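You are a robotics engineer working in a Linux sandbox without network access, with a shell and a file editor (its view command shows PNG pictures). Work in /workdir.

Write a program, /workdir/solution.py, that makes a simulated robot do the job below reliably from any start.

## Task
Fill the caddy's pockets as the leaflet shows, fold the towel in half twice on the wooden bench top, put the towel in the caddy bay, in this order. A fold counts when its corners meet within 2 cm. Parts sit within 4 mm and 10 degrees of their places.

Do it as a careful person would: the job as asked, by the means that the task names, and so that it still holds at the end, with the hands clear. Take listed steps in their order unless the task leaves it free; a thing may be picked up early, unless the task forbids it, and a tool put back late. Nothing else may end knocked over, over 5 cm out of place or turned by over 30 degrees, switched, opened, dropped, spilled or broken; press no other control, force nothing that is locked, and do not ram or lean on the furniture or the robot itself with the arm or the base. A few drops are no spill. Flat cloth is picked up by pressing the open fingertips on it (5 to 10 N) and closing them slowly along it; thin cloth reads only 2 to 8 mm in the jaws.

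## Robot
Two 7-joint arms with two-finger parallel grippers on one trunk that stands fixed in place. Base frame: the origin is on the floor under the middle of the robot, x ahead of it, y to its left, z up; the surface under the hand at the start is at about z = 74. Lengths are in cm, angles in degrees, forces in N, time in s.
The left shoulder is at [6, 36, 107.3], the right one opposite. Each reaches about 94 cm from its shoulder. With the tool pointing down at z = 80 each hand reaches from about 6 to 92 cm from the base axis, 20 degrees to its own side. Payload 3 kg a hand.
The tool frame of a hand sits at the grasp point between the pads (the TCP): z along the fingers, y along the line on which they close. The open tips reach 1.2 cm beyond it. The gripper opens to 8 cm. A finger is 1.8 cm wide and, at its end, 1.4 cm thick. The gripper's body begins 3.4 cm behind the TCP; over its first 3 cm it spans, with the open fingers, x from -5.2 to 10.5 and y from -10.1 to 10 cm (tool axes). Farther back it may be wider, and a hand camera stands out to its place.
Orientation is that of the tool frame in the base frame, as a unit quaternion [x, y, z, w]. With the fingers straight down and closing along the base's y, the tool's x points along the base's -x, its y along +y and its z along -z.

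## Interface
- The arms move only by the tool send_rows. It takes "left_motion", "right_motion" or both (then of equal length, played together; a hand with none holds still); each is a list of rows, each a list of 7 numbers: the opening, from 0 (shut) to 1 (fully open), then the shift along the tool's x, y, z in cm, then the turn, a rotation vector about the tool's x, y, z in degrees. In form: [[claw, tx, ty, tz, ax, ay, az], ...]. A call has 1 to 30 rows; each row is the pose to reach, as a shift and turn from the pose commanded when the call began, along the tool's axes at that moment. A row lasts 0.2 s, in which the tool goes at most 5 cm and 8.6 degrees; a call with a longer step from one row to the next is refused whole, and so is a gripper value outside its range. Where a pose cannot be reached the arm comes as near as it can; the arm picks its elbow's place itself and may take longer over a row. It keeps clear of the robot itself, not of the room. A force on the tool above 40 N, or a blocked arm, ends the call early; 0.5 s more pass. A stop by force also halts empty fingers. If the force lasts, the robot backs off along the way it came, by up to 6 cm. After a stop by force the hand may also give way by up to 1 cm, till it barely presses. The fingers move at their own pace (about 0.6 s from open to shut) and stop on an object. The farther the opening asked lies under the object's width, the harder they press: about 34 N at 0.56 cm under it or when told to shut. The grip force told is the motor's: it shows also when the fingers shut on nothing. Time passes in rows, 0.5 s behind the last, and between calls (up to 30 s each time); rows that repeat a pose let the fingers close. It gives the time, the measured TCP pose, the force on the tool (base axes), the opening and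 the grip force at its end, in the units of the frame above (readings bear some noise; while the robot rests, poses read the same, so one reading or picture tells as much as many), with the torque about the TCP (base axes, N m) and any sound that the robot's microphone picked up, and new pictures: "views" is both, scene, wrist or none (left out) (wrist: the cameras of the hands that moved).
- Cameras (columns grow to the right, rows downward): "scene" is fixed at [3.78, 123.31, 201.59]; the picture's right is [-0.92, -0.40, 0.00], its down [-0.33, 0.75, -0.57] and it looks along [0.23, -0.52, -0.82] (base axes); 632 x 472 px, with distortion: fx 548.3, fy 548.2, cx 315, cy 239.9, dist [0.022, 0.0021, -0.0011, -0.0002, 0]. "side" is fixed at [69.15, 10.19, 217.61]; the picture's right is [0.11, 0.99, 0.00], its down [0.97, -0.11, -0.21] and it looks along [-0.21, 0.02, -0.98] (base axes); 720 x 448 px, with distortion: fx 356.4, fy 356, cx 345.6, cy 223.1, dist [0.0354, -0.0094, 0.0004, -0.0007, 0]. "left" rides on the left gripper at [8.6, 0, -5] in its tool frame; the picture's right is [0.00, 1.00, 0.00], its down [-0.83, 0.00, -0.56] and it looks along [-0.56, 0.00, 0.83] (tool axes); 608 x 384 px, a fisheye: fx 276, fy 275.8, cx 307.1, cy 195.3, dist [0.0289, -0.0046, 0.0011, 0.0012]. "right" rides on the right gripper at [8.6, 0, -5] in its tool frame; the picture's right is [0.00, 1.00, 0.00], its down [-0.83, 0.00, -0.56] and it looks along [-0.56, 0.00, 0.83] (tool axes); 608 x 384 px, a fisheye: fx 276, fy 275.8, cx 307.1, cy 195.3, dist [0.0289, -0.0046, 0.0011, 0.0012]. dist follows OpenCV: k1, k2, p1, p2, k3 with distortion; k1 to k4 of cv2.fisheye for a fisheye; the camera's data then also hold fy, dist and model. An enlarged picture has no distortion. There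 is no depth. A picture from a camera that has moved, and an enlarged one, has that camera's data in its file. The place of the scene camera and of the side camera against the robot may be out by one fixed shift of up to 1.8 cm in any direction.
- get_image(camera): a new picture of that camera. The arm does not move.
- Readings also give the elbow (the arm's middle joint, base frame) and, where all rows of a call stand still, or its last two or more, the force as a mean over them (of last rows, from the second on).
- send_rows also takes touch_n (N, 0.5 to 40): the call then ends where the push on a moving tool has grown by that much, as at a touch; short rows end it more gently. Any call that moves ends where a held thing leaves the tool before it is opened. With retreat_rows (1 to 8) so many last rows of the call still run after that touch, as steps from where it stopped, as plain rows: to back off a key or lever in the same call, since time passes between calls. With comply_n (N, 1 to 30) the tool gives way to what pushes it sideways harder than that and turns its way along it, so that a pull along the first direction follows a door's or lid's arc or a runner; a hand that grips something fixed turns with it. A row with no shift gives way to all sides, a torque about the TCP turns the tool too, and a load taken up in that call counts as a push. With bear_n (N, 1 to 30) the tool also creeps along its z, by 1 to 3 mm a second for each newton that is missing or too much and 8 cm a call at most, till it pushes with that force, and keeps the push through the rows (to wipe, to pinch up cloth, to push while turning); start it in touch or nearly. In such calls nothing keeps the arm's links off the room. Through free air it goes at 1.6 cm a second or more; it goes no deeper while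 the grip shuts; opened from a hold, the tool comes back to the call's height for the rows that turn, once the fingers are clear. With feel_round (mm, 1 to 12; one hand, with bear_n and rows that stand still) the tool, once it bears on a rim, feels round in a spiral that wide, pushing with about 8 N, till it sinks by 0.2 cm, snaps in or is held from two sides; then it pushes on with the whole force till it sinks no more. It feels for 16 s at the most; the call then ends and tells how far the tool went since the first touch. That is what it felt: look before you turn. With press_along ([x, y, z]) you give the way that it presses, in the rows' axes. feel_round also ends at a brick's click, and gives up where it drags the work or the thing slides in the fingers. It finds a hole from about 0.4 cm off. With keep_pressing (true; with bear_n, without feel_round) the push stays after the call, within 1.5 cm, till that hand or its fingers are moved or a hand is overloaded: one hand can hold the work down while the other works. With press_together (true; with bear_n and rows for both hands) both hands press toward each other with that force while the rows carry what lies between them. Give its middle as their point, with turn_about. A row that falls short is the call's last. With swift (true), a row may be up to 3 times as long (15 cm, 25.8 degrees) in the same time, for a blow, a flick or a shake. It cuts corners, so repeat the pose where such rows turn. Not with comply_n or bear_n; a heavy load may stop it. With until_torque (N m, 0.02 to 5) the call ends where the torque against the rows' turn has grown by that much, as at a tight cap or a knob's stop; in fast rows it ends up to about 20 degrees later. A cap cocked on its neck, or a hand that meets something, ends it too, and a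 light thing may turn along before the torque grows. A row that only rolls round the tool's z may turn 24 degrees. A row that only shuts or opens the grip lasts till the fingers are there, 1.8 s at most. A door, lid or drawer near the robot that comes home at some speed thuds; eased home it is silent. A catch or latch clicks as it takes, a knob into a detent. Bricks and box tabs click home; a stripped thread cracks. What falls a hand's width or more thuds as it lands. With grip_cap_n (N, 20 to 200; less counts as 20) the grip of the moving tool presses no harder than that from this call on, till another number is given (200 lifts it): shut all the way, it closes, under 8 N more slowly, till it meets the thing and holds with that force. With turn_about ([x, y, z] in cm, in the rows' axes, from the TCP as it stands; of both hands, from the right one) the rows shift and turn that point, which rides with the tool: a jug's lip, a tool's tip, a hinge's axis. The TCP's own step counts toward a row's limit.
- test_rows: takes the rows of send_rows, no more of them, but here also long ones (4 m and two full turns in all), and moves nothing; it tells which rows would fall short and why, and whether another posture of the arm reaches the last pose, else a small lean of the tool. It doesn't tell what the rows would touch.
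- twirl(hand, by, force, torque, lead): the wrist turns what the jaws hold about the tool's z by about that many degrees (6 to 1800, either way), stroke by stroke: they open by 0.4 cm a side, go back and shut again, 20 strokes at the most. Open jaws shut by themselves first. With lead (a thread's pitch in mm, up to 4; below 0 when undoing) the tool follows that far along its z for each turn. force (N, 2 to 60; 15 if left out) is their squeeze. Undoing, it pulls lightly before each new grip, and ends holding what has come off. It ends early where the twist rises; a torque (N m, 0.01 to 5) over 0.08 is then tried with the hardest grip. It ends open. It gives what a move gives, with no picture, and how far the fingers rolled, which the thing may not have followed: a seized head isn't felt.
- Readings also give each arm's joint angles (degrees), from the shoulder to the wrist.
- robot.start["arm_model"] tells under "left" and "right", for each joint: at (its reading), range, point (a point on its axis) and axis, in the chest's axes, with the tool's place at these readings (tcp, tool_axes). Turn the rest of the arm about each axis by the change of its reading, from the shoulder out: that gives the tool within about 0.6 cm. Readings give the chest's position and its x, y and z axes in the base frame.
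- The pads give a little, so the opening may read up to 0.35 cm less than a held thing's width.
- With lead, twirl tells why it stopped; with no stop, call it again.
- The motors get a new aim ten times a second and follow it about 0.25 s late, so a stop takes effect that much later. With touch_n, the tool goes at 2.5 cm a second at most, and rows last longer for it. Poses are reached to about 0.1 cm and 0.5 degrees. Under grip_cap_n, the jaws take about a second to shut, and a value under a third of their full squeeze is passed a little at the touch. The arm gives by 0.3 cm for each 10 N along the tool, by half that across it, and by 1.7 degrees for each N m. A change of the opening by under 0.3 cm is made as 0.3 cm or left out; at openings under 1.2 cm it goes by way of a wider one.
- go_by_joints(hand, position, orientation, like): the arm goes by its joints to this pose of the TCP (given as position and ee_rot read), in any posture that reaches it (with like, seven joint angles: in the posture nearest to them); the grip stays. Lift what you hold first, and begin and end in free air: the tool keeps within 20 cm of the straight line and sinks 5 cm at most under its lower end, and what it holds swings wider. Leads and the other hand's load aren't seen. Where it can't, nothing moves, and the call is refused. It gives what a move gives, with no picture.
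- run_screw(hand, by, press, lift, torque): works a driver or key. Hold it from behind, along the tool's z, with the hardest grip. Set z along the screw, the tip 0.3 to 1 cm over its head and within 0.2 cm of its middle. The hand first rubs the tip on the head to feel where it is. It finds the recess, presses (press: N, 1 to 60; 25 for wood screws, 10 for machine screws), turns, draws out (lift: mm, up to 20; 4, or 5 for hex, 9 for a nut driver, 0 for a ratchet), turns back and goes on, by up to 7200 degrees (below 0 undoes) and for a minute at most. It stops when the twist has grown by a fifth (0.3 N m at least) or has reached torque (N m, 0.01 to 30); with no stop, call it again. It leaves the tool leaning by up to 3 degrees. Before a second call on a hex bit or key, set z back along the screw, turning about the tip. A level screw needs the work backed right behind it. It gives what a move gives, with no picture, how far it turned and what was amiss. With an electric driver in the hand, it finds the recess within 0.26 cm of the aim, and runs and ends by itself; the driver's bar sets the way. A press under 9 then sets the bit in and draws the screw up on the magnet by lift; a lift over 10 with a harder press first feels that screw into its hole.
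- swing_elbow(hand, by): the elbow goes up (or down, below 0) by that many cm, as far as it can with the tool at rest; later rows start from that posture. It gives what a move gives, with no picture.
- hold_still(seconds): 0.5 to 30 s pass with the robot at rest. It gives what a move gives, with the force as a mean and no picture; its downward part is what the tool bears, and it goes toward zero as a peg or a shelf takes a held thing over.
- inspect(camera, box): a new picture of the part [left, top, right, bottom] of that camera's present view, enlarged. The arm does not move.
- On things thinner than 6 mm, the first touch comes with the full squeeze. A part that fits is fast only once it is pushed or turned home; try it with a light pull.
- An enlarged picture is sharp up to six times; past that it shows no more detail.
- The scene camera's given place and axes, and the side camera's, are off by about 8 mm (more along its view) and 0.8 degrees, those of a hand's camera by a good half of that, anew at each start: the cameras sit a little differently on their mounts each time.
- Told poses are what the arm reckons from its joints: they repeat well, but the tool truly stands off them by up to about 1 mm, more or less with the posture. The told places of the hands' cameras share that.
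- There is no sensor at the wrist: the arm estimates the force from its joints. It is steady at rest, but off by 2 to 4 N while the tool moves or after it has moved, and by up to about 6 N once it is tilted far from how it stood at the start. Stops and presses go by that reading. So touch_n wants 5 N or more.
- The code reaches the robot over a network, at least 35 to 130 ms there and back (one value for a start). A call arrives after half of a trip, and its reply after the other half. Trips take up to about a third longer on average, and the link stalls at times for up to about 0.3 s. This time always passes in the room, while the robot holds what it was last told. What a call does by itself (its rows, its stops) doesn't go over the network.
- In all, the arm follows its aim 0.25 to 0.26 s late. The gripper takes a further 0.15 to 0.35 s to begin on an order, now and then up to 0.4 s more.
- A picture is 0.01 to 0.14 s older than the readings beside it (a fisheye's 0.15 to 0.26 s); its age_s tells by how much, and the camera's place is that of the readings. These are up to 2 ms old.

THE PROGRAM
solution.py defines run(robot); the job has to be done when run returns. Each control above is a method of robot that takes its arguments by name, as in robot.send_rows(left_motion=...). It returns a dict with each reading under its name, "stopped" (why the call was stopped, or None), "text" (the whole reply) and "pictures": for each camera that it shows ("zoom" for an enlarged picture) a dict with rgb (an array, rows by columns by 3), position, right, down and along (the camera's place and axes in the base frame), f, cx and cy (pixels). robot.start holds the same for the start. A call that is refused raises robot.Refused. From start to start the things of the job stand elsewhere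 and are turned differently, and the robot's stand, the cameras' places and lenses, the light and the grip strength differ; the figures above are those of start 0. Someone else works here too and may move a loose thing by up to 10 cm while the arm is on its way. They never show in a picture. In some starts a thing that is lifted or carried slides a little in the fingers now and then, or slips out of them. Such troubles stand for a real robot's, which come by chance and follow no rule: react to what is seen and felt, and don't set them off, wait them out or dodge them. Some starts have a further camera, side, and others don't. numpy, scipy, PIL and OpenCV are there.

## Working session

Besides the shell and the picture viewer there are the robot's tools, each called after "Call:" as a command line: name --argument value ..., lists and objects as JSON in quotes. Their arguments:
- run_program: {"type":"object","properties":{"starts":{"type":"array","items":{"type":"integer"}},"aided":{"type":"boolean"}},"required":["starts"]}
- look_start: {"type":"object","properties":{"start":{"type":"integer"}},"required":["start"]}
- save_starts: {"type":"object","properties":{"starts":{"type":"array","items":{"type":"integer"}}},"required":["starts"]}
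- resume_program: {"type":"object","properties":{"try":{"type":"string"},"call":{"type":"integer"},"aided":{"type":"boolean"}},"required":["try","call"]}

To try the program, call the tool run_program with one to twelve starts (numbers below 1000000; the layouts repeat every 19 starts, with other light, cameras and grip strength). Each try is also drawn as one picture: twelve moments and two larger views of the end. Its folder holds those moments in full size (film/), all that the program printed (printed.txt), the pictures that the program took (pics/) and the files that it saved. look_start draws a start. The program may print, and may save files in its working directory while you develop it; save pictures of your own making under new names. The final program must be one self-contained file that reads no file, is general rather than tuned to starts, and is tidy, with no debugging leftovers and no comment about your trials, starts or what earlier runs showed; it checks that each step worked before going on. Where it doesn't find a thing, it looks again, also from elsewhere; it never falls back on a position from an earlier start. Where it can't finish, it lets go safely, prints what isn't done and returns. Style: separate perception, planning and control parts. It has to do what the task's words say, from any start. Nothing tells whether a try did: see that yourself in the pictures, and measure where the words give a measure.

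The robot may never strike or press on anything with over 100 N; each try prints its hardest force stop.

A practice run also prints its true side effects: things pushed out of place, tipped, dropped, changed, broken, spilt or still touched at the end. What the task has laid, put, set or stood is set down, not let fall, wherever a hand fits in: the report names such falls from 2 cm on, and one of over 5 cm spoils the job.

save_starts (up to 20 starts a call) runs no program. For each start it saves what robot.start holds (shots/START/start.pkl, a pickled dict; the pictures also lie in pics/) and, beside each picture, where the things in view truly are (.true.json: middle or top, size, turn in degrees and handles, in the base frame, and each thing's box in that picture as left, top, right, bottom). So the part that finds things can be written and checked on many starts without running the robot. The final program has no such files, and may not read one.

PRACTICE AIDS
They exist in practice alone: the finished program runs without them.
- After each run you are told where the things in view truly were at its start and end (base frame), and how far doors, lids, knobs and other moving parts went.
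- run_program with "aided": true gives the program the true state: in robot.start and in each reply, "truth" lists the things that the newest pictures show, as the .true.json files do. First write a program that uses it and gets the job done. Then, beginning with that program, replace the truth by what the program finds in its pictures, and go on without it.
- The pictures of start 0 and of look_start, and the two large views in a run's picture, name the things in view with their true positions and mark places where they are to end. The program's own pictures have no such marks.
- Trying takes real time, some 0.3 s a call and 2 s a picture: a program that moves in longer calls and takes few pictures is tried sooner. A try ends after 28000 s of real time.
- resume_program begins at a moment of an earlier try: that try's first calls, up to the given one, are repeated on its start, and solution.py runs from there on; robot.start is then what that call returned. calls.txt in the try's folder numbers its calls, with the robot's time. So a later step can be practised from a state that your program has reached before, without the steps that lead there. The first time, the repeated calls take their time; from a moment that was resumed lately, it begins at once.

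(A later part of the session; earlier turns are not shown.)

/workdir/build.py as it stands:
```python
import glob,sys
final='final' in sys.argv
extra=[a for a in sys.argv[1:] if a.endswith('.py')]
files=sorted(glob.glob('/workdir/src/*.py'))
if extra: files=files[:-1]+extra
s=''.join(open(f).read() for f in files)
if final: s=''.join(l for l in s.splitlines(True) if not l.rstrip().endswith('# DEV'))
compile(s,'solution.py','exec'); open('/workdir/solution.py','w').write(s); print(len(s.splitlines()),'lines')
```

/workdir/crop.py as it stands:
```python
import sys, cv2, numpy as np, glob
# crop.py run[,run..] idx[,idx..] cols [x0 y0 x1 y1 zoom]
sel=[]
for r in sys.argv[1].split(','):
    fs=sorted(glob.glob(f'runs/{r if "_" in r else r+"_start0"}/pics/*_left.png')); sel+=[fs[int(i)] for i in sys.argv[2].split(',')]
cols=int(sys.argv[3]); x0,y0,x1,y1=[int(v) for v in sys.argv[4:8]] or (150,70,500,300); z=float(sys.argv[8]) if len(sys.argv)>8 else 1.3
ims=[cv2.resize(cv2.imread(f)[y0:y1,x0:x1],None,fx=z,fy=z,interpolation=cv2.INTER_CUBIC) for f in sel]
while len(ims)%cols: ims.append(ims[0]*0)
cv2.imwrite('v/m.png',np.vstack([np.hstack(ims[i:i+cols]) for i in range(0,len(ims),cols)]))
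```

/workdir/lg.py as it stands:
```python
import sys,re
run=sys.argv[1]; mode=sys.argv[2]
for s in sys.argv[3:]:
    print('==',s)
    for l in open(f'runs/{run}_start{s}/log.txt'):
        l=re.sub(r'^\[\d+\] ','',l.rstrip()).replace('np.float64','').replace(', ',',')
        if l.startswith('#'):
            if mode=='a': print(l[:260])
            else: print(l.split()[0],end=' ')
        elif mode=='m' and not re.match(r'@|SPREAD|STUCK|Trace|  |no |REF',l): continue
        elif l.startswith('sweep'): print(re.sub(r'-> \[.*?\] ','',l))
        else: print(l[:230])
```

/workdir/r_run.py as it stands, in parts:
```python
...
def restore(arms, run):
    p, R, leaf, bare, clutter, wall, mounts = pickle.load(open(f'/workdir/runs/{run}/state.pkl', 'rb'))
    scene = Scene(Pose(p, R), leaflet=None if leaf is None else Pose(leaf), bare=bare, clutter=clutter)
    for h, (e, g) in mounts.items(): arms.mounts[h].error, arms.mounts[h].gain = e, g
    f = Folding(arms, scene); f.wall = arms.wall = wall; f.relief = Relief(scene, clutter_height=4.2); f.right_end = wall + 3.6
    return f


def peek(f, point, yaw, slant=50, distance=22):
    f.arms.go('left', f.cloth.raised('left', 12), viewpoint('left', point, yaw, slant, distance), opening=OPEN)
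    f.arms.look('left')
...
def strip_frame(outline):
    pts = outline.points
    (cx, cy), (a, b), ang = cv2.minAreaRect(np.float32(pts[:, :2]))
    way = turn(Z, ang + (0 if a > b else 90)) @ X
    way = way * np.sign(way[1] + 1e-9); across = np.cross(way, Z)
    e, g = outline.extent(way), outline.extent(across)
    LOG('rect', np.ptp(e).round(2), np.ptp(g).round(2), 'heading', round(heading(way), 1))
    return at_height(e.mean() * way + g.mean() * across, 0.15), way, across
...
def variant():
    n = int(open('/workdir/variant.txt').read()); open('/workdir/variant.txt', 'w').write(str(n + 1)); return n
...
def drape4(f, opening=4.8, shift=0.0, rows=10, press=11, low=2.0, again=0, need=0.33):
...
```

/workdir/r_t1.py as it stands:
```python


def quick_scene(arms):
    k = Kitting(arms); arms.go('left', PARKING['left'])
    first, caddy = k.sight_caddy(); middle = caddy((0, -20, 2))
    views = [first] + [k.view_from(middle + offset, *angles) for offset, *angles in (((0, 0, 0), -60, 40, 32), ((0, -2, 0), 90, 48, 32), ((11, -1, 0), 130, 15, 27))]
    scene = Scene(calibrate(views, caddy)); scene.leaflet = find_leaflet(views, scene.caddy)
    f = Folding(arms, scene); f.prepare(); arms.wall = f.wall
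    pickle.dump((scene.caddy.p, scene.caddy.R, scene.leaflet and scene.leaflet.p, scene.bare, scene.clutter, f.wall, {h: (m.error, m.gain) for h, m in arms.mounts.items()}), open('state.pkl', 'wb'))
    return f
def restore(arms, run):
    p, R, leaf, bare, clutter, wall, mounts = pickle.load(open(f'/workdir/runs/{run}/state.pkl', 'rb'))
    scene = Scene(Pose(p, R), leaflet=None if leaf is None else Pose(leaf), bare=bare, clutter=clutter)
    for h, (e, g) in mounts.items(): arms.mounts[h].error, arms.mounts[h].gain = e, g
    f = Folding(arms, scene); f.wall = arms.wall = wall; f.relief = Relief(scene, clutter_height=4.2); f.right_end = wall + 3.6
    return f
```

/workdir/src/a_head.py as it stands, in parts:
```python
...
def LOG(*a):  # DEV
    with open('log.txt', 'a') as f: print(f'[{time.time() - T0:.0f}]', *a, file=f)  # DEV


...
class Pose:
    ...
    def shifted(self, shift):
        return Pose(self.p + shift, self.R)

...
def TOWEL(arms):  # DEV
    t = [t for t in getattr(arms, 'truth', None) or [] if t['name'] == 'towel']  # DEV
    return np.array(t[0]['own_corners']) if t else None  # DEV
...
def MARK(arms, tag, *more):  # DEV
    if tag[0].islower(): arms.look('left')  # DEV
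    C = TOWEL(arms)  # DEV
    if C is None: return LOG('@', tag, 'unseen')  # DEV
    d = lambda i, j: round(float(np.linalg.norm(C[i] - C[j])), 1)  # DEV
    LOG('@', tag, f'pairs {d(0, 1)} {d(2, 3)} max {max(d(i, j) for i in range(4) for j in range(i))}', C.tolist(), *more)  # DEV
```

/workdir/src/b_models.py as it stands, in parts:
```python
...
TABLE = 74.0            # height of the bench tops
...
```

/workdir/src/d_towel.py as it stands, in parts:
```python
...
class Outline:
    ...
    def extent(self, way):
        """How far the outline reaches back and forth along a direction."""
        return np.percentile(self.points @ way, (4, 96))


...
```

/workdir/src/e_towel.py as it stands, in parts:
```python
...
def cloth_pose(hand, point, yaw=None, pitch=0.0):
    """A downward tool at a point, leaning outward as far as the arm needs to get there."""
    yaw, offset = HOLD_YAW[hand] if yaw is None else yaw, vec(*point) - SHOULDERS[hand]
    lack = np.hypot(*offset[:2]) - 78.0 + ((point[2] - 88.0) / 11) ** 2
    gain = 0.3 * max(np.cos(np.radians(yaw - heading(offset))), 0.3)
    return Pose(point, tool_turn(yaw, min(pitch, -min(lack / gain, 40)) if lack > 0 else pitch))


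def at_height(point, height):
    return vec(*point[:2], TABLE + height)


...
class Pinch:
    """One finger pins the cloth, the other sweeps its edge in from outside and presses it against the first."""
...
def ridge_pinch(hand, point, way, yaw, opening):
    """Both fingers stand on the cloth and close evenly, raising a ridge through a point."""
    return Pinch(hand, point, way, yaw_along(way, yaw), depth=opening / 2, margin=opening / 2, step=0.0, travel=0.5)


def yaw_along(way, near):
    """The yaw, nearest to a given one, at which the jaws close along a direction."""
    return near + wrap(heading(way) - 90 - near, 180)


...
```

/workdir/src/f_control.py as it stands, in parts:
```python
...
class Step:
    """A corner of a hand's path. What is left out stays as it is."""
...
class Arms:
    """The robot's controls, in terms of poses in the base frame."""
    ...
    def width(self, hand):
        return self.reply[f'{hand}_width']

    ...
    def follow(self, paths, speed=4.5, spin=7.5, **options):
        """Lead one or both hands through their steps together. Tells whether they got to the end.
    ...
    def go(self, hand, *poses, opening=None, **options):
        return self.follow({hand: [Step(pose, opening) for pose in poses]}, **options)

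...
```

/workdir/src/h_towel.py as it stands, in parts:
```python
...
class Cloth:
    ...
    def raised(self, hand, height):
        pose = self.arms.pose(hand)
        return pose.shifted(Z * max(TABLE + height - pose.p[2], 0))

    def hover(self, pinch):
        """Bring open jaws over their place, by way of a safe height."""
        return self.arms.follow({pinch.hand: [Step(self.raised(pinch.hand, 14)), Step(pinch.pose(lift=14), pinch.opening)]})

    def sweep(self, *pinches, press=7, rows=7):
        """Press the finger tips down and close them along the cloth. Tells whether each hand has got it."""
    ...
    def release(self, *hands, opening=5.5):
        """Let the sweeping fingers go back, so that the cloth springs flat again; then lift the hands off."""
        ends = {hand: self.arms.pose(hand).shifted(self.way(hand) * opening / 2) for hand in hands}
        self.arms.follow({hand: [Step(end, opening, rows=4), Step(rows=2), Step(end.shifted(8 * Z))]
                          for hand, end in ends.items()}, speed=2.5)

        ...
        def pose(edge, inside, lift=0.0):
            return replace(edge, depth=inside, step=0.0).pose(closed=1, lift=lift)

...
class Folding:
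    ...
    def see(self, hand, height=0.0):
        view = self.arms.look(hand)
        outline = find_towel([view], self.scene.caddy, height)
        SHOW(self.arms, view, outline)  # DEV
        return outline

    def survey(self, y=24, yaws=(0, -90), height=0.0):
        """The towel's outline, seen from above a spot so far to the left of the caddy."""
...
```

Call:
resume_program --try "062_start0" --call 77 --aided true

```text
start 0: the program ran to its end; ended at 175 s after 9 calls; force stops 0; side effects: shop towel is still touched; picture: runs/064_start0/film.png
truly, at the start (base frame, cm): spare servo middle [42.7, -13.2, 77.2], turned -90.0 degrees; grease pot middle [53.1, -10.1, 77.6], turned -118.0 degrees; fuse case middle [38.1, -13.2, 77.3], turned -90.0 degrees; spare motor middle [47.7, -13.2, 78.5], turned -90.0 degrees; purple cell middle [62.9, -11.0, 78.6], turned -90.0 degrees; purple cell middle [62.9, -15.4, 78.6], turned -90.0 degrees; battery pack middle [54.4, -23.1, 75.0], turned -175.0 degrees; towel middle [50.5, 39.5, 76.1], its own corners [[55.9, 37.6, 74.1], [53.2, 50.4, 75.6], [51.2, 48.2, 74.1], [39.9, 30.4, 74.1]], 25% lying open; wooden bench top top [67.5, 37.0, 74.0], turned 90.0 degrees; caddy bay top [50.5, 13.0, 74.6], turned -90.0 degrees; processor module middle [57.1, -52.8, 76.4], turned -90.0 degrees; cube relay middle [62.7, -57.3, 76.9], turned -90.0 degrees; cube relay middle [62.7, -51.1, 76.9], turned -90.0 degrees; module board middle [65.5, -57.3, 75.0], turned -90.0 degrees; driver module middle [68.3, -57.3, 76.6], turned -90.0 degrees; driver module middle [68.3, -51.3, 76.6], turned -90.0 degrees
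truly, at the end (base frame, cm): spare servo middle [42.7, -13.2, 77.2], turned -90.0 degrees; grease pot middle [53.1, -10.1, 77.6], turned -118.0 degrees; fuse case middle [38.1, -13.2, 77.3], turned -90.0 degrees; spare motor middle [47.7, -13.2, 78.5], turned -90.0 degrees; purple cell middle [62.9, -11.0, 78.6], turned -90.0 degrees; purple cell middle [62.9, -15.4, 78.6], turned -90.0 degrees; battery pack middle [54.4, -23.1, 75.0], turned -175.0 degrees; towel middle [43.5, 44.7, 75.3], its own corners [[38.8, 27.1, 74.1], [37.8, 27.6, 74.5], [37.6, 61.9, 74.5], [37.8, 61.8, 74.1]], 43% lying open; wooden bench top top [67.5, 37.0, 74.0], turned 90.0 degrees; caddy bay top [50.5, 13.0, 74.6], turned -90.0 degrees; spares board middle [50.5, -13.2, 75.2], turned -90.0 degrees; folded team t-shirt middle [48.9, 77.7, 77.1], turned -89.0 degrees; folded team t-shirt middle [49.8, 78.2, 75.0], turned -91.0 degrees; team t-shirt middle [78.5, 60.8, 76.6], its own corners (two of the hem, then the upper outer ends) [[84.0, 63.1, 74.6], [81.4, 58.5, 74.2], [77.6, 64.2, 74.1], [78.6, 46.2, 74.7]], the middle of its top edge [74.5, 57.0, 74.2], 20% lying open; pit kit leaflet middle [80.0, 23.4, 87.3], turned -94.0 degrees; pit caddy middle [50.5, 9.0, 75.5], turned -90.0 degrees
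```

```bash
cd /workdir && python lg.py 063 b 0; python lg.py 064 b 0
```

```text
== 0
#0 @ FOLD1 pairs 1.1 0.8 max 39.8 [[37.2,24.8,74.1],[36.2,25.0,74.6],[36.3,64.6,74.5],[36.7,64.1,74.1]]
rect 39.02 13.76 heading 89.7
sweep left [42.65 44.67] yaw -0 w0.22
@ shut pairs 1.0 0.6 max 36.9 [[37.5,26.2,74.1],[36.6,26.5,74.5],[36.6,63.1,74.5],[36.9,62.8,74.1]] 0.22
@ lift 2 pairs 1.1 0.5 max 33.6 [[38.2,27.8,74.1],[37.2,28.1,74.5],[36.6,61.4,74.4],[36.9,61.2,74.1]] 0.22
== 0
#0 @ FOLD1 pairs 1.1 0.8 max 39.8 [[37.2,24.8,74.1],[36.2,25.0,74.6],[36.3,64.6,74.5],[36.7,64.1,74.1]]
rect 39.02 13.75 heading 89.7
   171.9 stopped in row 12 (left hand): the held thing left the tool; l [46.43 44.68 75.49] F[0.3 0.8 1.8] w0.5 [[0.05,0.19]]
sweep left [46.44 44.65] yaw -0 w0.24
@ shut pairs 1.1 0.5 max 38.2 [[38.2,25.5,74.1],[37.2,25.9,74.5],[37.4,63.7,74.5],[37.6,63.5,74.1]] 0.24
@ lift 2 pairs 1.2 0.5 max 34.8 [[38.8,27.1,74.1],[37.8,27.6,74.5],[37.6,61.9,74.5],[37.8,61.8,74.1]] 0.21
```

```bash
cd /workdir && python crop.py 063,064 -2,-1 2 100 60 520 384 1.6
```

```text
(no output)
```

View /workdir/v/m.png

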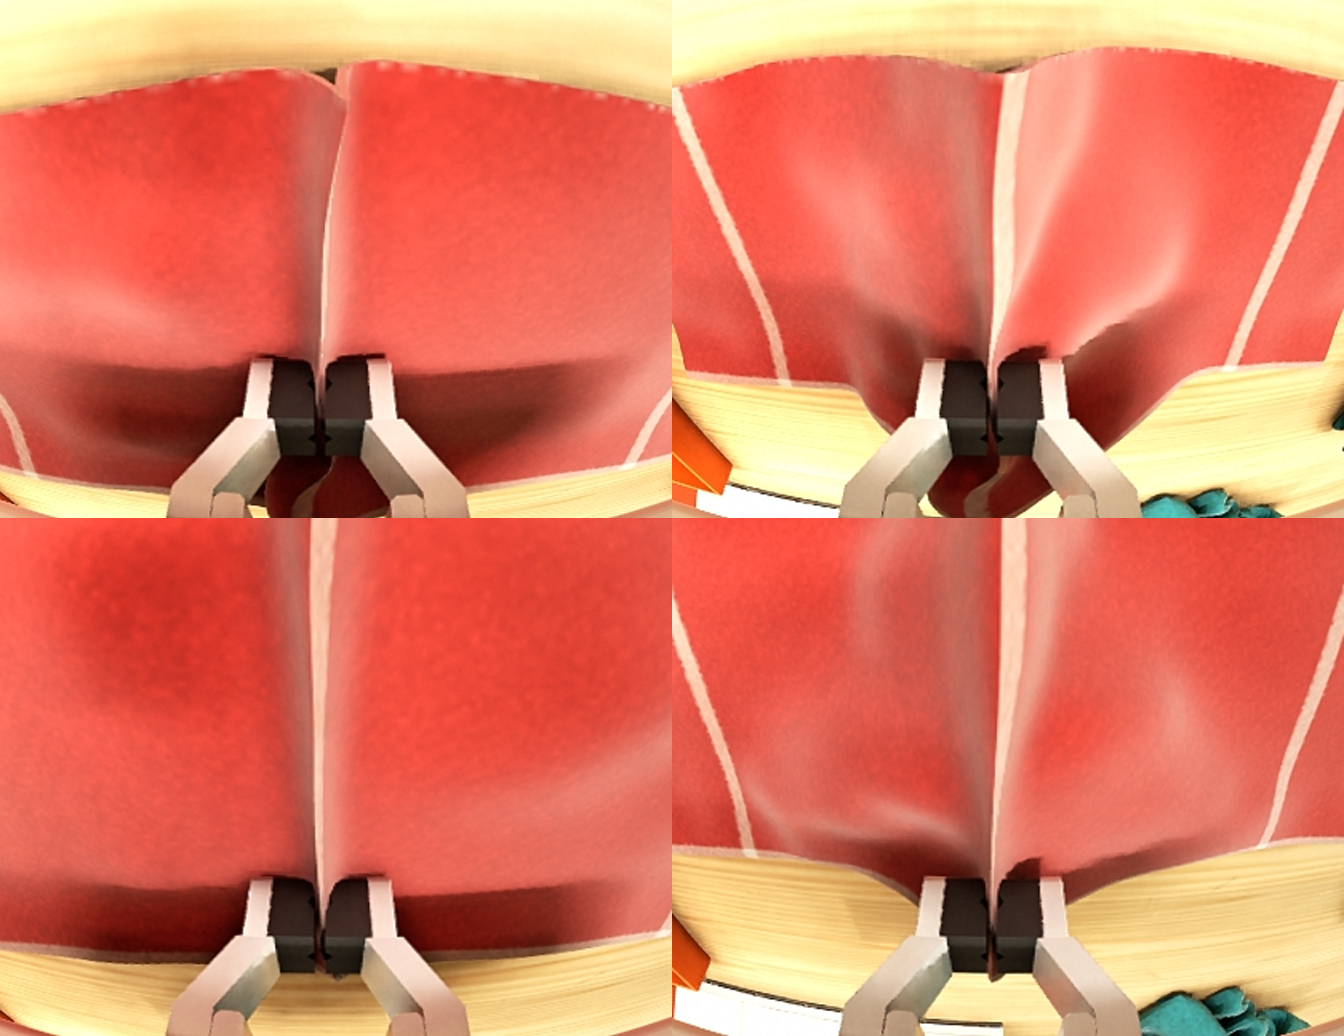

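```bash
cd /workdir && cat > r_x.py <<'E'
def run(robot):
    arms = Arms(robot); f = restore(arms, '038_start0'); cloth = f.cloth
    try: drape4(f, need=0, **[dict(), dict(shift=3.8, press=9)][variant()])
    except Exception: LOG(__import__('traceback').format_exc())
E
echo 0 > variant.txt; cat r_t1.py r_d1.py r_x.py > r_run.py; python build.py r_run.py
```

```text
2448 lines
```

Call:
resume_program --try "062_start0" --call 77 --aided true

```text
start 0: the program ran to its end; ended at 199 s after 19 calls; force stops 1, the hardest at 40 N; side effects: shop towel on the floor; picture: runs/065_start0/film.png
truly, at the start (base frame, cm): spare servo middle [42.7, -13.2, 77.2], turned -90.0 degrees; grease pot middle [53.1, -10.1, 77.6], turned -118.0 degrees; fuse case middle [38.1, -13.2, 77.3], turned -90.0 degrees; spare motor middle [47.7, -13.2, 78.5], turned -90.0 degrees; purple cell middle [62.9, -11.0, 78.6], turned -90.0 degrees; purple cell middle [62.9, -15.4, 78.6], turned -90.0 degrees; battery pack middle [54.4, -23.1, 75.0], turned -175.0 degrees; towel middle [50.5, 39.5, 76.1], its own corners [[55.9, 37.6, 74.1], [53.2, 50.4, 75.6], [51.2, 48.2, 74.1], [39.9, 30.4, 74.1]], 25% lying open; wooden bench top top [67.5, 37.0, 74.0], turned 90.0 degrees; caddy bay top [50.5, 13.0, 74.6], turned -90.0 degrees; processor module middle [57.1, -52.8, 76.4], turned -90.0 degrees; cube relay middle [62.7, -57.3, 76.9], turned -90.0 degrees; cube relay middle [62.7, -51.1, 76.9], turned -90.0 degrees; module board middle [65.5, -57.3, 75.0], turned -90.0 degrees; driver module middle [68.3, -57.3, 76.6], turned -90.0 degrees; driver module middle [68.3, -51.3, 76.6], turned -90.0 degrees
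truly, at the end (base frame, cm): spare servo middle [42.7, -13.2, 77.2], turned -90.0 degrees; grease pot middle [53.1, -10.1, 77.6], turned -118.0 degrees; fuse case middle [38.1, -13.2, 77.3], turned -90.0 degrees; spare motor middle [47.7, -13.2, 78.5], turned -90.0 degrees; purple cell middle [62.9, -11.0, 78.6], turned -90.0 degrees; purple cell middle [62.9, -15.4, 78.6], turned -90.0 degrees; battery pack middle [54.4, -23.1, 75.0], turned -175.0 degrees; towel middle [24.7, 44.5, 1.6], its own corners [[37.4, 47.0, 0.8], [31.9, 55.2, 0.1], [20.1, 34.8, 0.1], [25.9, 48.9, 0.7]], 29% lying open; wooden bench top top [67.5, 37.0, 74.0], turned 90.0 degrees; caddy bay top [50.5, 13.0, 74.6], turned -90.0 degrees; spares board middle [50.5, -13.2, 75.2], turned -90.0 degrees; pit caddy middle [50.5, 9.0, 75.5], turned -90.0 degrees; cube relay middle [62.7, -51.1, 76.9], turned -90.0 degrees; driver module middle [68.3, -51.3, 76.6], turned -90.0 degrees; processor module middle [57.1, -52.8, 76.4], turned -90.0 degrees; green fuse middle [73.9, -50.7, 76.7], turned -90.0 degrees
```

```bash
cd /workdir && python lg.py 065 b 0; python crop.py 065 -6,-5,-4,-3,-2,-1 3 80 30 540 384 1.05
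```

```text
== 0
#0 @ FOLD1 pairs 1.1 0.8 max 39.8 [[37.2,24.8,74.1],[36.2,25.0,74.6],[36.3,64.6,74.5],[36.7,64.1,74.1]]
rect 39.02 13.75 heading 89.7
sweep left [42.64 44.67] yaw -0 w0.22
@ shut pairs 1.1 0.6 max 36.7 [[37.5,26.2,74.1],[36.5,26.6,74.5],[36.5,62.9,74.5],[36.9,62.9,74.1]] 0.22
   173.3 stopped in row 1 (left hand): the force on the tool passed i l [42.6  44.64 75.44] F[-2.2 -0.2 16.7] w0.22 [[5.56,0.11]]
@ lift 2 pairs 1.1 0.5 max 36.7 [[37.5,26.2,74.1],[36.5,26.6,74.5],[36.5,62.9,74.4],[36.9,62.9,74.1]] 0.22
@ hang 2 pairs 4.9 5.3 max 6.0 [[25.9,47.5,78.7],[25.3,52.0,80.5],[28.7,51.7,80.5],[27.6,47.0,78.2]] [ 27.05  45.3  100.02] 0.22
   SHORT [[35.56,0.53]] [<[55.   45.29 76.  ] yaw 90.0 z [ 0. -0. -1.]>] time_s: 182.6 | left_position: [27.13,45.36,98.09] | left_ee_rot: [0.709,0.705,0.003,-0.002] | left_wrist_force: [-0.2,0.1,-0.7] | left_moment: [0.01,0.01,0.
@ held 2 pairs 5.2 5.5 max 6.3 [[26.2,47.1,76.7],[25.2,51.9,78.5],[29.0,51.5,78.5],[27.8,46.7,76.2]] [27.13 45.36 98.09]
#1 @ FOLD2 pairs 9.9 15.3 max 23.6 [[37.4,47.0,0.8],[31.9,55.2,0.1],[20.1,34.8,0.1],[25.9,48.9,0.7]]
rect 4.94 3.35 heading 108.3
   SHORT [[10.7,32.32]] [<[ 62.5  -26.59  87.48] yaw -52.3 z [-0.22  0.28 -0.93]>] time_s: 198.7 | left_position: [59.5,-16.66,90.08] | left_ee_rot: [0.975,-0.175,-0.135,-0.024] | left_wrist_force: [1.0,2.2,1.1] | left_moment: [-0
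```

View /workdir/v/m.png

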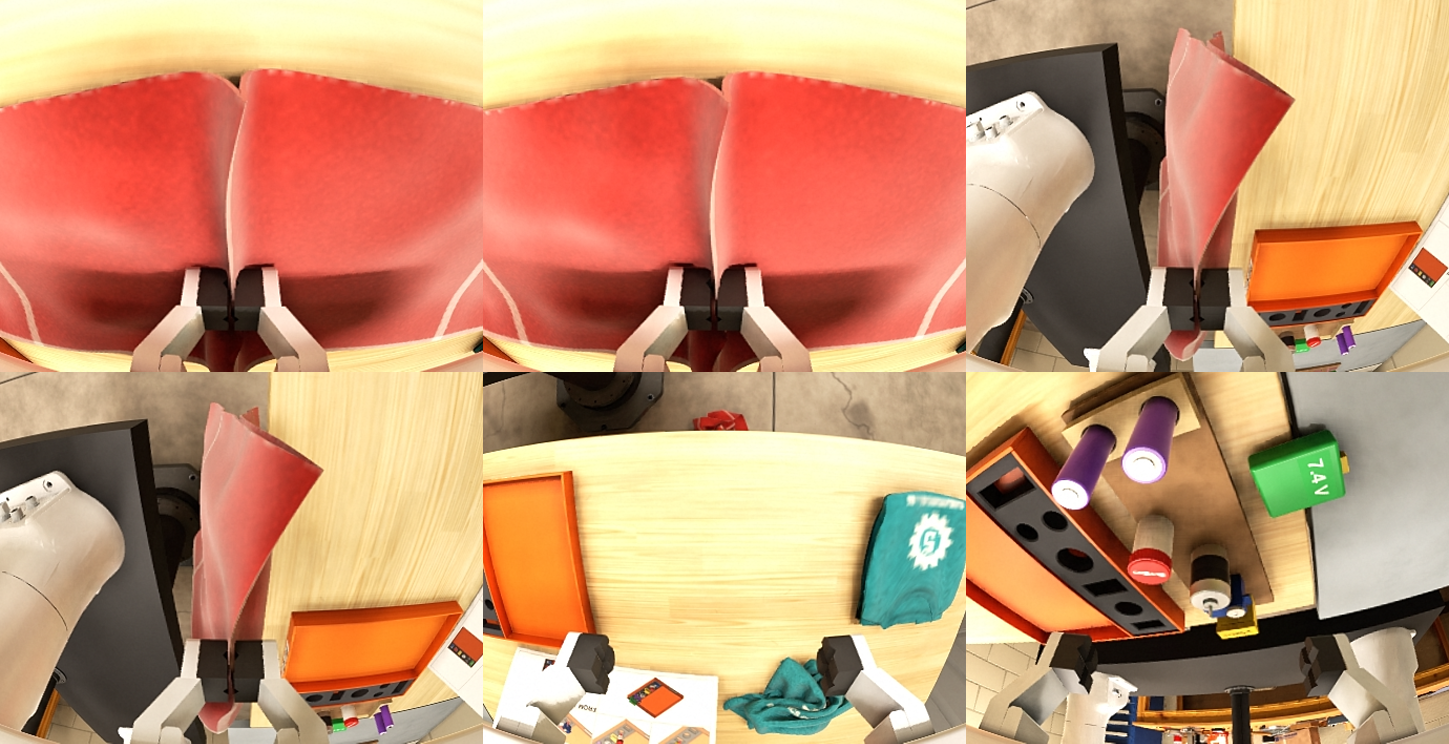

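```bash
cd /workdir
cat >> r_d1.py <<'E'
def drape5(f, stages=((4.8, 1.8), (5.4, 0)), shift=0.0, press=8, low=2.0, need=0.33):
    arms, cloth = f.arms, f.cloth
    o = f.see('left', 0.15); MARK(arms, 'FOLD1')
    c, way, across = strip_frame(o)
    p = ridge_pinch('left', c + shift * across, -way, 0, stages[0][0])
    cloth.hover(p); arms.go('left', p.pose(lift=1.4), opening=p.opening)
    for wide, narrow in stages:
        arms.follow({'left': [Step(p.pose(lift=1.0), rows=2), Step(opening=wide, rows=2), Step(rows=2), Step(p.pose(lift=0.1))]}, speed=0.6)
        if wide != stages[0][0]: MARK(arms, 'open')
        arms.follow({'left': [Step(rows=4), Step(opening=narrow, rows=8), Step()]}, bear_n=press); MARK(arms, 'gathered', arms.width('left'), arms.pose('left').p)
    arms.go('left', cloth.raised('left', 7), speed=1.5); MARK(arms, 'lift 2', arms.width('left'))
    if arms.width('left') < need: return
    at = lambda x, y, h, yaw=0: cloth_pose('left', (x, f.wall + y, TABLE + h), yaw)
    arms.go('left', cloth.raised('left', 16), at(44, 32, 25), at(44, 42, 23), speed=2)
    MARK(arms, 'hang 2', arms.pose('left').p, arms.width('left'))
    if not arms.go('left', at(44, 40, 19), at(44, 26, 12), at(44, 14, 3.5), at(44, 9, low), speed=2): return
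    MARK(arms, 'held 2', arms.pose('left').p)
    e = arms.pose('left').shifted(-2.5 * Y)
    arms.follow({'left': [Step(e, 5.0, rows=4), Step(rows=2), Step(e.shifted(9 * Z))]}, speed=2)
    o = f.survey(18, yaws=(0,), height=0.4); MARK(arms, 'FOLD2'); c, way, across = strip_frame(o)
    peek(f, c, 20, 55, 26)
E
cat > r_x.py <<'E'
def run(robot):
    arms = Arms(robot); f = restore(arms, '038_start0'); cloth = f.cloth
    try: drape5(f)
    except Exception: LOG(__import__('traceback').format_exc())
E
echo 0 > variant.txt; cat r_t1.py r_d1.py r_x.py > r_run.py; python build.py r_run.py
```

```text
2469 lines
```

Call:
resume_program --try "062_start0" --call 77 --aided true

```text
start 0: the program ran to its end; ended at 182 s after 12 calls; force stops 0; side effects: shop towel is still touched; picture: runs/066_start0/film.png
truly, at the start (base frame, cm): spare servo middle [42.7, -13.2, 77.2], turned -90.0 degrees; grease pot middle [53.1, -10.1, 77.6], turned -118.0 degrees; fuse case middle [38.1, -13.2, 77.3], turned -90.0 degrees; spare motor middle [47.7, -13.2, 78.5], turned -90.0 degrees; purple cell middle [62.9, -11.0, 78.6], turned -90.0 degrees; purple cell middle [62.9, -15.4, 78.6], turned -90.0 degrees; battery pack middle [54.4, -23.1, 75.0], turned -175.0 degrees; towel middle [50.5, 39.5, 76.1], its own corners [[55.9, 37.6, 74.1], [53.2, 50.4, 75.6], [51.2, 48.2, 74.1], [39.9, 30.4, 74.1]], 25% lying open; wooden bench top top [67.5, 37.0, 74.0], turned 90.0 degrees; caddy bay top [50.5, 13.0, 74.6], turned -90.0 degrees; processor module middle [57.1, -52.8, 76.4], turned -90.0 degrees; cube relay middle [62.7, -57.3, 76.9], turned -90.0 degrees; cube relay middle [62.7, -51.1, 76.9], turned -90.0 degrees; module board middle [65.5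, -57.3, 75.0], turned -90.0 degrees; driver module middle [68.3, -57.3, 76.6], turned -90.0 degrees; driver module middle [68.3, -51.3, 76.6], turned -90.0 degrees
truly, at the end (base frame, cm): spare servo middle [42.7, -13.2, 77.2], turned -90.0 degrees; grease pot middle [53.1, -10.1, 77.6], turned -118.0 degrees; fuse case middle [38.1, -13.2, 77.3], turned -90.0 degrees; spare motor middle [47.7, -13.2, 78.5], turned -90.0 degrees; purple cell middle [62.9, -11.0, 78.6], turned -90.0 degrees; purple cell middle [62.9, -15.4, 78.6], turned -90.0 degrees; battery pack middle [54.4, -23.1, 75.0], turned -175.0 degrees; towel middle [42.4, 44.6, 76.0], its own corners [[37.1, 28.8, 74.1], [35.8, 30.0, 74.5], [35.8, 59.4, 74.7], [36.9, 60.4, 74.1]], 39% lying open; wooden bench top top [67.5, 37.0, 74.0], turned 90.0 degrees; caddy bay top [50.5, 13.0, 74.6], turned -90.0 degrees; spares board middle [50.5, -13.2, 75.2], turned -90.0 degrees; folded team t-shirt middle [48.9, 77.7, 77.1], turned -89.0 degrees; folded team t-shirt middle [49.8, 78.2, 75.0], turned -91.0 degrees; team t-shirt middle [78.5, 60.8, 76.6], its own corners (two of the hem, then the upper outer ends) [[84.0, 63.1, 74.6], [81.4, 58.5, 74.2], [77.6, 64.2, 74.1], [78.6, 46.2, 74.7]], the middle of its top edge [74.5, 57.0, 74.2], 20% lying open; pit caddy middle [50.5, 9.0, 75.5], turned -90.0 degrees; pit kit leaflet middle [80.0, 23.4, 87.3], turned -94.0 degrees
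```

```bash
cd /workdir && python lg.py 066 b 0; ls runs/066_start0/pics/*left.png | wc -l; python crop.py 066 1,2,3,4,-2,-1 3 80 30 540 384 1.05
```

```text
== 0
#0 @ FOLD1 pairs 1.1 0.8 max 39.8 [[37.2,24.8,74.1],[36.2,25.0,74.6],[36.3,64.6,74.5],[36.7,64.1,74.1]]
rect 39.02 13.75 heading 89.7
@ gathered pairs 1.3 0.6 max 37.5 [[37.2,25.7,74.1],[36.2,26.4,74.4],[36.1,63.1,74.5],[36.6,63.2,74.1]] 1.69 [42.67 44.58 75.44]
@ open pairs 1.3 0.6 max 37.8 [[37.2,25.6,74.1],[36.1,26.2,74.4],[36.1,63.3,74.5],[36.6,63.4,74.1]]
@ gathered pairs 1.8 1.5 max 35.0 [[37.5,27.0,74.1],[36.2,28.2,74.5],[35.9,61.0,74.7],[36.9,62.0,74.1]] 0.29 [42.62 44.67 75.46]
@ lift 2 pairs 1.8 1.6 max 31.6 [[37.1,28.8,74.1],[35.8,30.0,74.5],[35.8,59.4,74.7],[36.9,60.4,74.1]] 0.29
5
```

View /workdir/v/m.png

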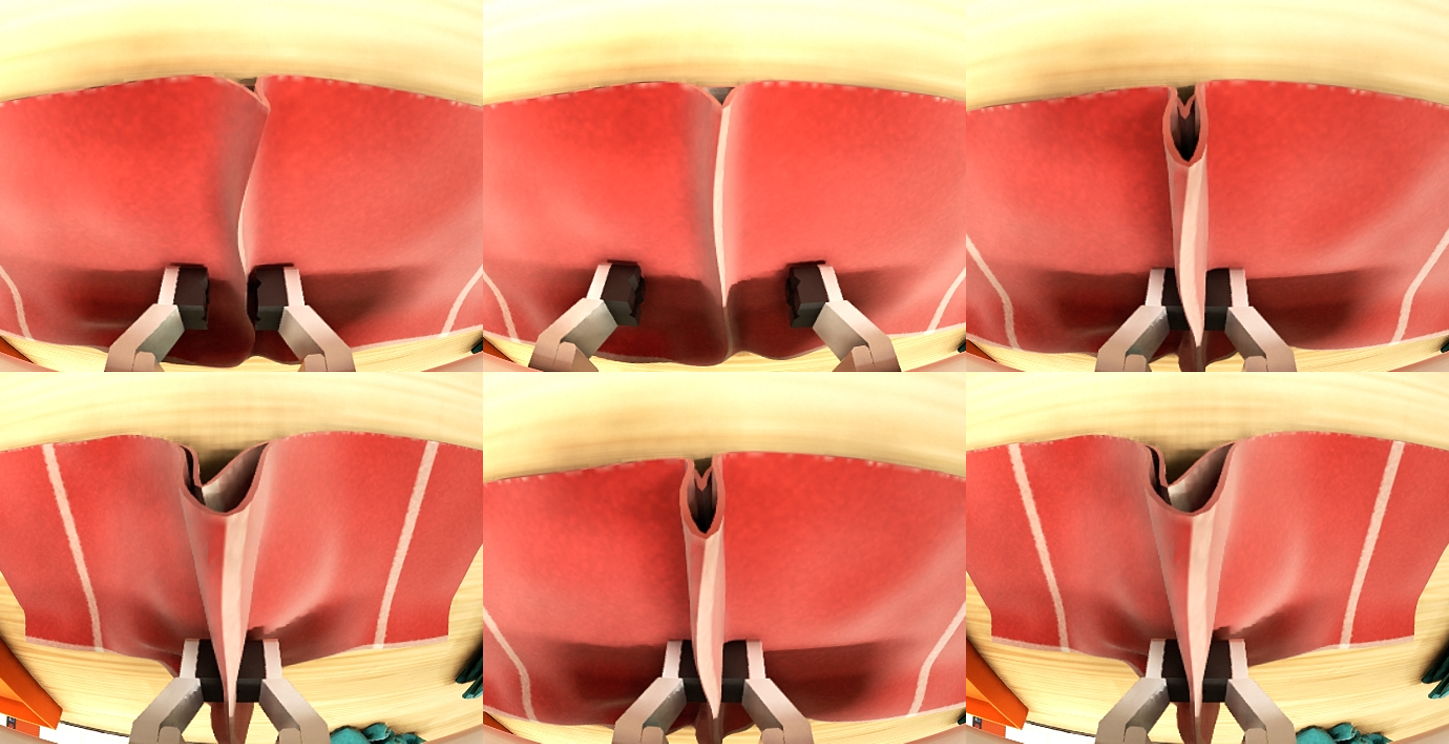

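```bash
cd /workdir
cat >> r_d1.py <<'E'
def drape6(f, opening=4.8, inset=1.2, press=7, low=2.2, pitch=0, yaw=0):
    arms, cloth = f.arms, f.cloth
    o = f.see('left', 0.15); MARK(arms, 'FOLD1')
    c, way, across = strip_frame(o)
    p = ridge_pinch('left', c + (6.9 - inset) * across, -way, yaw, opening)
    cloth.hover(p); cloth.sweep(p, rows=10, press=press); MARK(arms, 'shut', arms.width('left'))
    arms.go('left', cloth.raised('left', 7), speed=1.5); MARK(arms, 'lift 2', arms.width('left'))
    at = lambda x, y, h: cloth_pose('left', (x, f.wall + y, TABLE + h), yaw, pitch)
    arms.go('left', at(46, 22, 18), at(45, 28, 28), at(45, 42, 27), speed=2)
    MARK(arms, 'hang 2', arms.pose('left').p, arms.width('left'))
    if not arms.go('left', at(45, 42, 24), at(45, 26, 13), at(45, 13, 3.5), at(45, 8, low), speed=2): return
    MARK(arms, 'held 2', arms.pose('left').p)
    e = arms.pose('left').shifted(-2.5 * Y)
    arms.follow({'left': [Step(e, 5.0, rows=4), Step(rows=2), Step(e.shifted(9 * Z))]}, speed=2)
    o = f.survey(18, yaws=(0,), height=0.4); MARK(arms, 'FOLD2'); c, way, across = strip_frame(o)
    peek(f, c, -60, 55, 26)
E
cat > r_x.py <<'E'
def run(robot):
    arms = Arms(robot); f = restore(arms, '038_start0'); cloth = f.cloth
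    try: drape6(f, pitch=-10)
    except Exception: LOG(__import__('traceback').format_exc())
E
echo 0 > variant.txt; cat r_t1.py r_d1.py r_x.py > r_run.py; python build.py r_run.py
```

```text
2485 lines
```

Call:
resume_program --try "062_start0" --call 77 --aided true

```text
start 0: the program ran to its end; ended at 196 s after 17 calls; force stops 0; side effects: none; picture: runs/067_start0/film.png
truly, at the start (base frame, cm): spare servo middle [42.7, -13.2, 77.2], turned -90.0 degrees; grease pot middle [53.1, -10.1, 77.6], turned -118.0 degrees; fuse case middle [38.1, -13.2, 77.3], turned -90.0 degrees; spare motor middle [47.7, -13.2, 78.5], turned -90.0 degrees; purple cell middle [62.9, -11.0, 78.6], turned -90.0 degrees; purple cell middle [62.9, -15.4, 78.6], turned -90.0 degrees; battery pack middle [54.4, -23.1, 75.0], turned -175.0 degrees; towel middle [50.5, 39.5, 76.1], its own corners [[55.9, 37.6, 74.1], [53.2, 50.4, 75.6], [51.2, 48.2, 74.1], [39.9, 30.4, 74.1]], 25% lying open; wooden bench top top [67.5, 37.0, 74.0], turned 90.0 degrees; caddy bay top [50.5, 13.0, 74.6], turned -90.0 degrees; processor module middle [57.1, -52.8, 76.4], turned -90.0 degrees; cube relay middle [62.7, -57.3, 76.9], turned -90.0 degrees; cube relay middle [62.7, -51.1, 76.9], turned -90.0 degrees; module board middle [65.5, -57.3, 75.0], turned -90.0 degrees; driver module middle [68.3, -57.3, 76.6], turned -90.0 degrees; driver module middle [68.3, -51.3, 76.6], turned -90.0 degrees
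truly, at the end (base frame, cm): spare servo middle [42.7, -13.2, 77.2], turned -90.0 degrees; grease pot middle [53.1, -10.1, 77.6], turned -118.0 degrees; fuse case middle [38.1, -13.2, 77.3], turned -90.0 degrees; spare motor middle [47.7, -13.2, 78.5], turned -90.0 degrees; purple cell middle [62.9, -11.0, 78.6], turned -90.0 degrees; purple cell middle [62.9, -15.4, 78.6], turned -90.0 degrees; battery pack middle [54.4, -23.1, 75.0], turned -175.0 degrees; towel middle [42.4, 40.3, 74.5], its own corners [[41.1, 50.3, 74.4], [38.5, 50.3, 74.1], [39.5, 52.1, 75.1], [41.2, 49.6, 74.1]], 27% lying open; wooden bench top top [67.5, 37.0, 74.0], turned 90.0 degrees; caddy bay top [50.5, 13.0, 74.6], turned -90.0 degrees; folded team t-shirt middle [48.9, 77.7, 77.1], turned -89.0 degrees; spares board middle [50.5, -13.2, 75.2], turned -90.0 degrees; folded team t-shirt middle [49.8, 78.2, 75.0], turned -91.0 degrees; pit caddy middle [50.5, 9.0, 75.5], turned -90.0 degrees; processor module middle [57.1, -52.8, 76.4], turned -90.0 degrees; team t-shirt middle [78.5, 60.8, 76.6], its own corners (two of the hem, then the upper outer ends) [[84.0, 63.1, 74.6], [81.4, 58.5, 74.2], [77.6, 64.2, 74.1], [78.6, 46.2, 74.7]], the middle of its top edge [74.5, 57.0, 74.2], 20% lying open
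```

```bash
cd /workdir && python lg.py 067 b 0; python crop.py 067 1,2,3,4,-2,-1 3 80 0 540 354 1.05
```

```text
== 0
#0 @ FOLD1 pairs 1.1 0.8 max 39.8 [[37.2,24.8,74.1],[36.2,25.0,74.6],[36.3,64.6,74.5],[36.7,64.1,74.1]]
rect 39.02 13.75 heading 89.7
sweep left [48.34 44.64] yaw -0 w0.36
@ shut pairs 1.1 0.7 max 38.2 [[38.4,25.6,74.1],[37.4,25.7,74.6],[37.4,63.8,74.5],[37.7,63.3,74.1]] 0.36
@ lift 2 pairs 1.0 0.7 max 34.7 [[38.7,27.3,74.1],[37.8,27.5,74.6],[37.8,62.0,74.4],[38.1,61.5,74.1]] 0.36
@ hang 2 pairs 2.6 2.1 max 3.2 [[40.9,62.6,79.0],[39.0,60.9,79.2],[40.0,63.9,78.7],[41.5,62.5,79.0]] [ 44.97  65.45 101.01] 0.36
@ held 2 pairs 2.6 3.2 max 3.2 [[41.1,50.6,74.4],[38.5,50.5,74.1],[39.5,52.4,75.0],[41.2,49.9,74.1]] [44.96 31.26 76.14]
#1 @ FOLD2 pairs 2.6 3.2 max 3.2 [[41.1,50.3,74.4],[38.5,50.3,74.1],[39.5,52.1,75.1],[41.2,49.6,74.1]]
rect 19.68 13.83 heading 71.0
```

View /workdir/v/m.png

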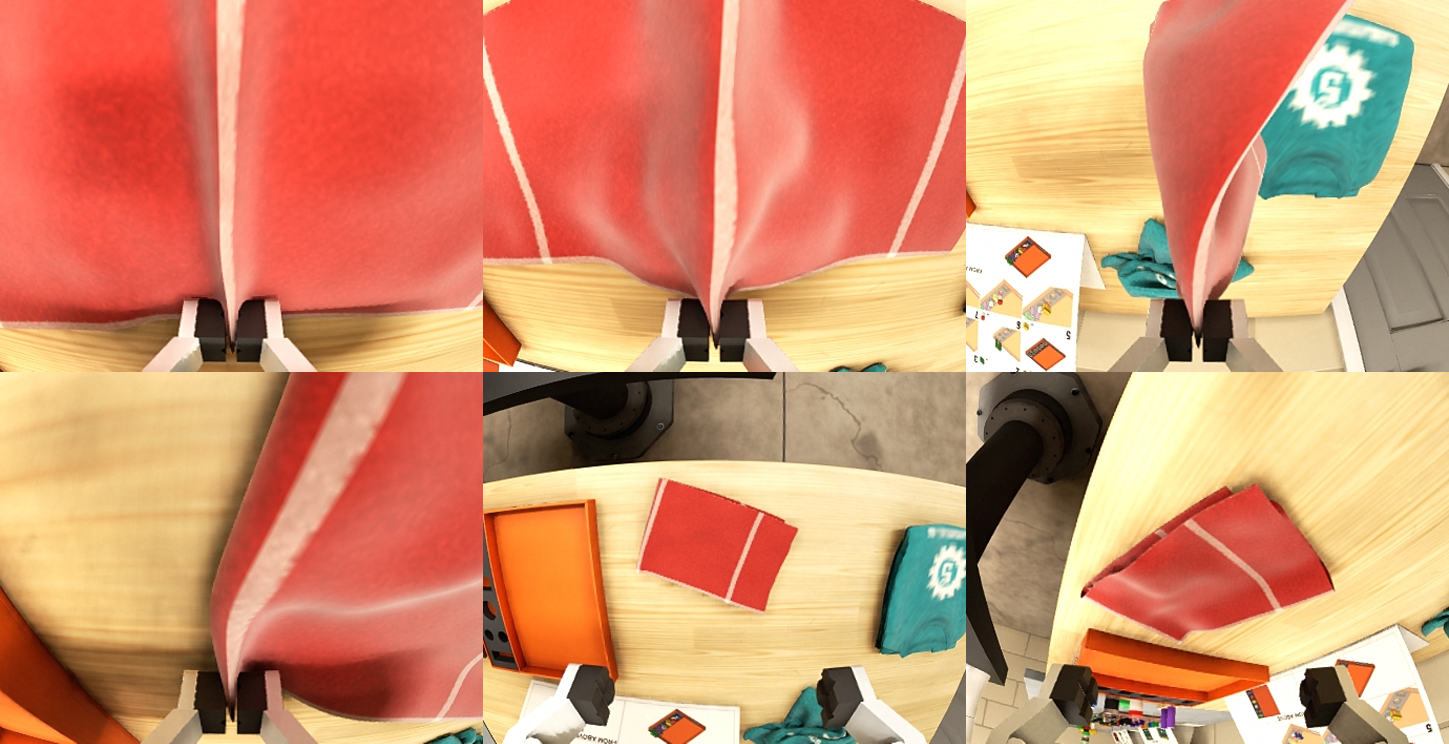

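```bash
cd /workdir
cat >> r_d1.py <<'E'
def sfold2(f, depth=5.2, step=0.35, low=2.4, short=4.2, extra=0.0):
    arms, cloth = f.arms, f.cloth
    o = f.see('left', 0.15); MARK(arms, 'FOLD1')
    c, way, across = strip_frame(o); half = np.ptp(o.extent(way)) / 2 + 0.2
    p = Pinch('left', c + half * way, way, yaw_along(way, 0), depth=depth, margin=0.9, step=step)
    if not (cloth.hover(p) and cloth.sweep(p, rows=8)): return False
    MARK(arms, 'shut', arms.width('left'))
    at = lambda y, h: cloth_pose('left', (45, f.wall + y, TABLE + h), 0)
    arms.go('left', cloth.raised('left', 8), at(33, 25), at(34, 40), at(44, 40), speed=2.5)
    MARK(arms, 'hang 2', arms.pose('left').p, arms.width('left'))
    arms.go('left', at(43, 35), at(28, 24), at(12, 14), speed=2)
    o = f.see('left', 0.1); MARK(arms, 'top')
    ends = sorted(o.corners, key=lambda k: -k.tip[1])[:2]; LOG(ends)
    C = TOWEL(arms); target = C[C[:, 2].argsort()[:2]].mean(0); LOG('target', target, np.mean([k.tip for k in ends], 0))
    crease = at_height(target - 19.7 * Y, 1.3); r = 19.7 - short
    arc = lambda a, k=1: cloth_pose('left', crease + k * r * (np.cos(np.radians(a)) * Y + np.sin(np.radians(a)) * Z), 0)
    if not arms.go('left', arc(90, .9), arc(60, .92), arc(35, .96), arc(15), cloth_pose('left', at_height(target - (short - extra) * Y, low), 0), speed=1.5): return
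    MARK(arms, 'held 2', arms.pose('left').p)
    cloth.release('left', opening=7)
    o = f.survey(30, yaws=(0,), height=0.4); MARK(arms, 'FOLD2'); c, way, across = strip_frame(o)
    peek(f, c + 5 * way, -40, 55, 24)
E
cat > r_x.py <<'E'
def run(robot):
    arms = Arms(robot); f = restore(arms, '038_start0'); cloth = f.cloth
    try: sfold2(f)
    except Exception: LOG(__import__('traceback').format_exc())
E
echo 0 > variant.txt; cat r_t1.py r_d1.py r_x.py > r_run.py; python build.py r_run.py
```

```text
2506 lines
```

Call:
resume_program --try "062_start0" --call 77 --aided true

```text
start 0: the program ran to its end; ended at 196 s after 18 calls; force stops 0; side effects: none; picture: runs/068_start0/film.png
truly, at the start (base frame, cm): spare servo middle [42.7, -13.2, 77.2], turned -90.0 degrees; grease pot middle [53.1, -10.1, 77.6], turned -118.0 degrees; fuse case middle [38.1, -13.2, 77.3], turned -90.0 degrees; spare motor middle [47.7, -13.2, 78.5], turned -90.0 degrees; purple cell middle [62.9, -11.0, 78.6], turned -90.0 degrees; purple cell middle [62.9, -15.4, 78.6], turned -90.0 degrees; battery pack middle [54.4, -23.1, 75.0], turned -175.0 degrees; towel middle [50.5, 39.5, 76.1], its own corners [[55.9, 37.6, 74.1], [53.2, 50.4, 75.6], [51.2, 48.2, 74.1], [39.9, 30.4, 74.1]], 25% lying open; wooden bench top top [67.5, 37.0, 74.0], turned 90.0 degrees; caddy bay top [50.5, 13.0, 74.6], turned -90.0 degrees; processor module middle [57.1, -52.8, 76.4], turned -90.0 degrees; cube relay middle [62.7, -57.3, 76.9], turned -90.0 degrees; cube relay middle [62.7, -51.1, 76.9], turned -90.0 degrees; module board middle [65.5, -57.3, 75.0], turned -90.0 degrees; driver module middle [68.3, -57.3, 76.6], turned -90.0 degrees; driver module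 middle [68.3, -51.3, 76.6], turned -90.0 degrees
truly, at the end (base frame, cm): spare servo middle [42.7, -13.2, 77.2], turned -90.0 degrees; grease pot middle [53.1, -10.1, 77.6], turned -118.0 degrees; fuse case middle [38.1, -13.2, 77.3], turned -90.0 degrees; spare motor middle [47.7, -13.2, 78.5], turned -90.0 degrees; purple cell middle [62.9, -11.0, 78.6], turned -90.0 degrees; purple cell middle [62.9, -15.4, 78.6], turned -90.0 degrees; battery pack middle [54.4, -23.1, 75.0], turned -175.0 degrees; towel middle [41.3, 55.0, 74.8], its own corners [[40.2, 65.4, 74.9], [36.2, 63.8, 74.1], [31.5, 63.4, 74.1], [31.6, 61.8, 74.1]], 30% lying open; wooden bench top top [67.5, 37.0, 74.0], turned 90.0 degrees; caddy bay top [50.5, 13.0, 74.6], turned -90.0 degrees; folded team t-shirt middle [49.4, 78.2, 77.1], turned -92.0 degrees; folded team t-shirt middle [49.9, 78.3, 75.0], turned -92.0 degrees; spares board middle [50.5, -13.2, 75.2], turned -90.0 degrees; team t-shirt middle [78.5, 60.8, 76.6], its own corners (two of the hem, then the upper outer ends) [[84.0, 63.1, 74.6], [81.4, 58.5, 74.2], [77.6, 64.2, 74.1], [78.6, 46.2, 74.7]], the middle of its top edge [74.5, 57.0, 74.2], 20% lying open; pit caddy middle [50.5, 9.0, 75.5], turned -90.0 degrees; processor module middle [57.1, -52.8, 76.4], turned -90.0 degrees
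```

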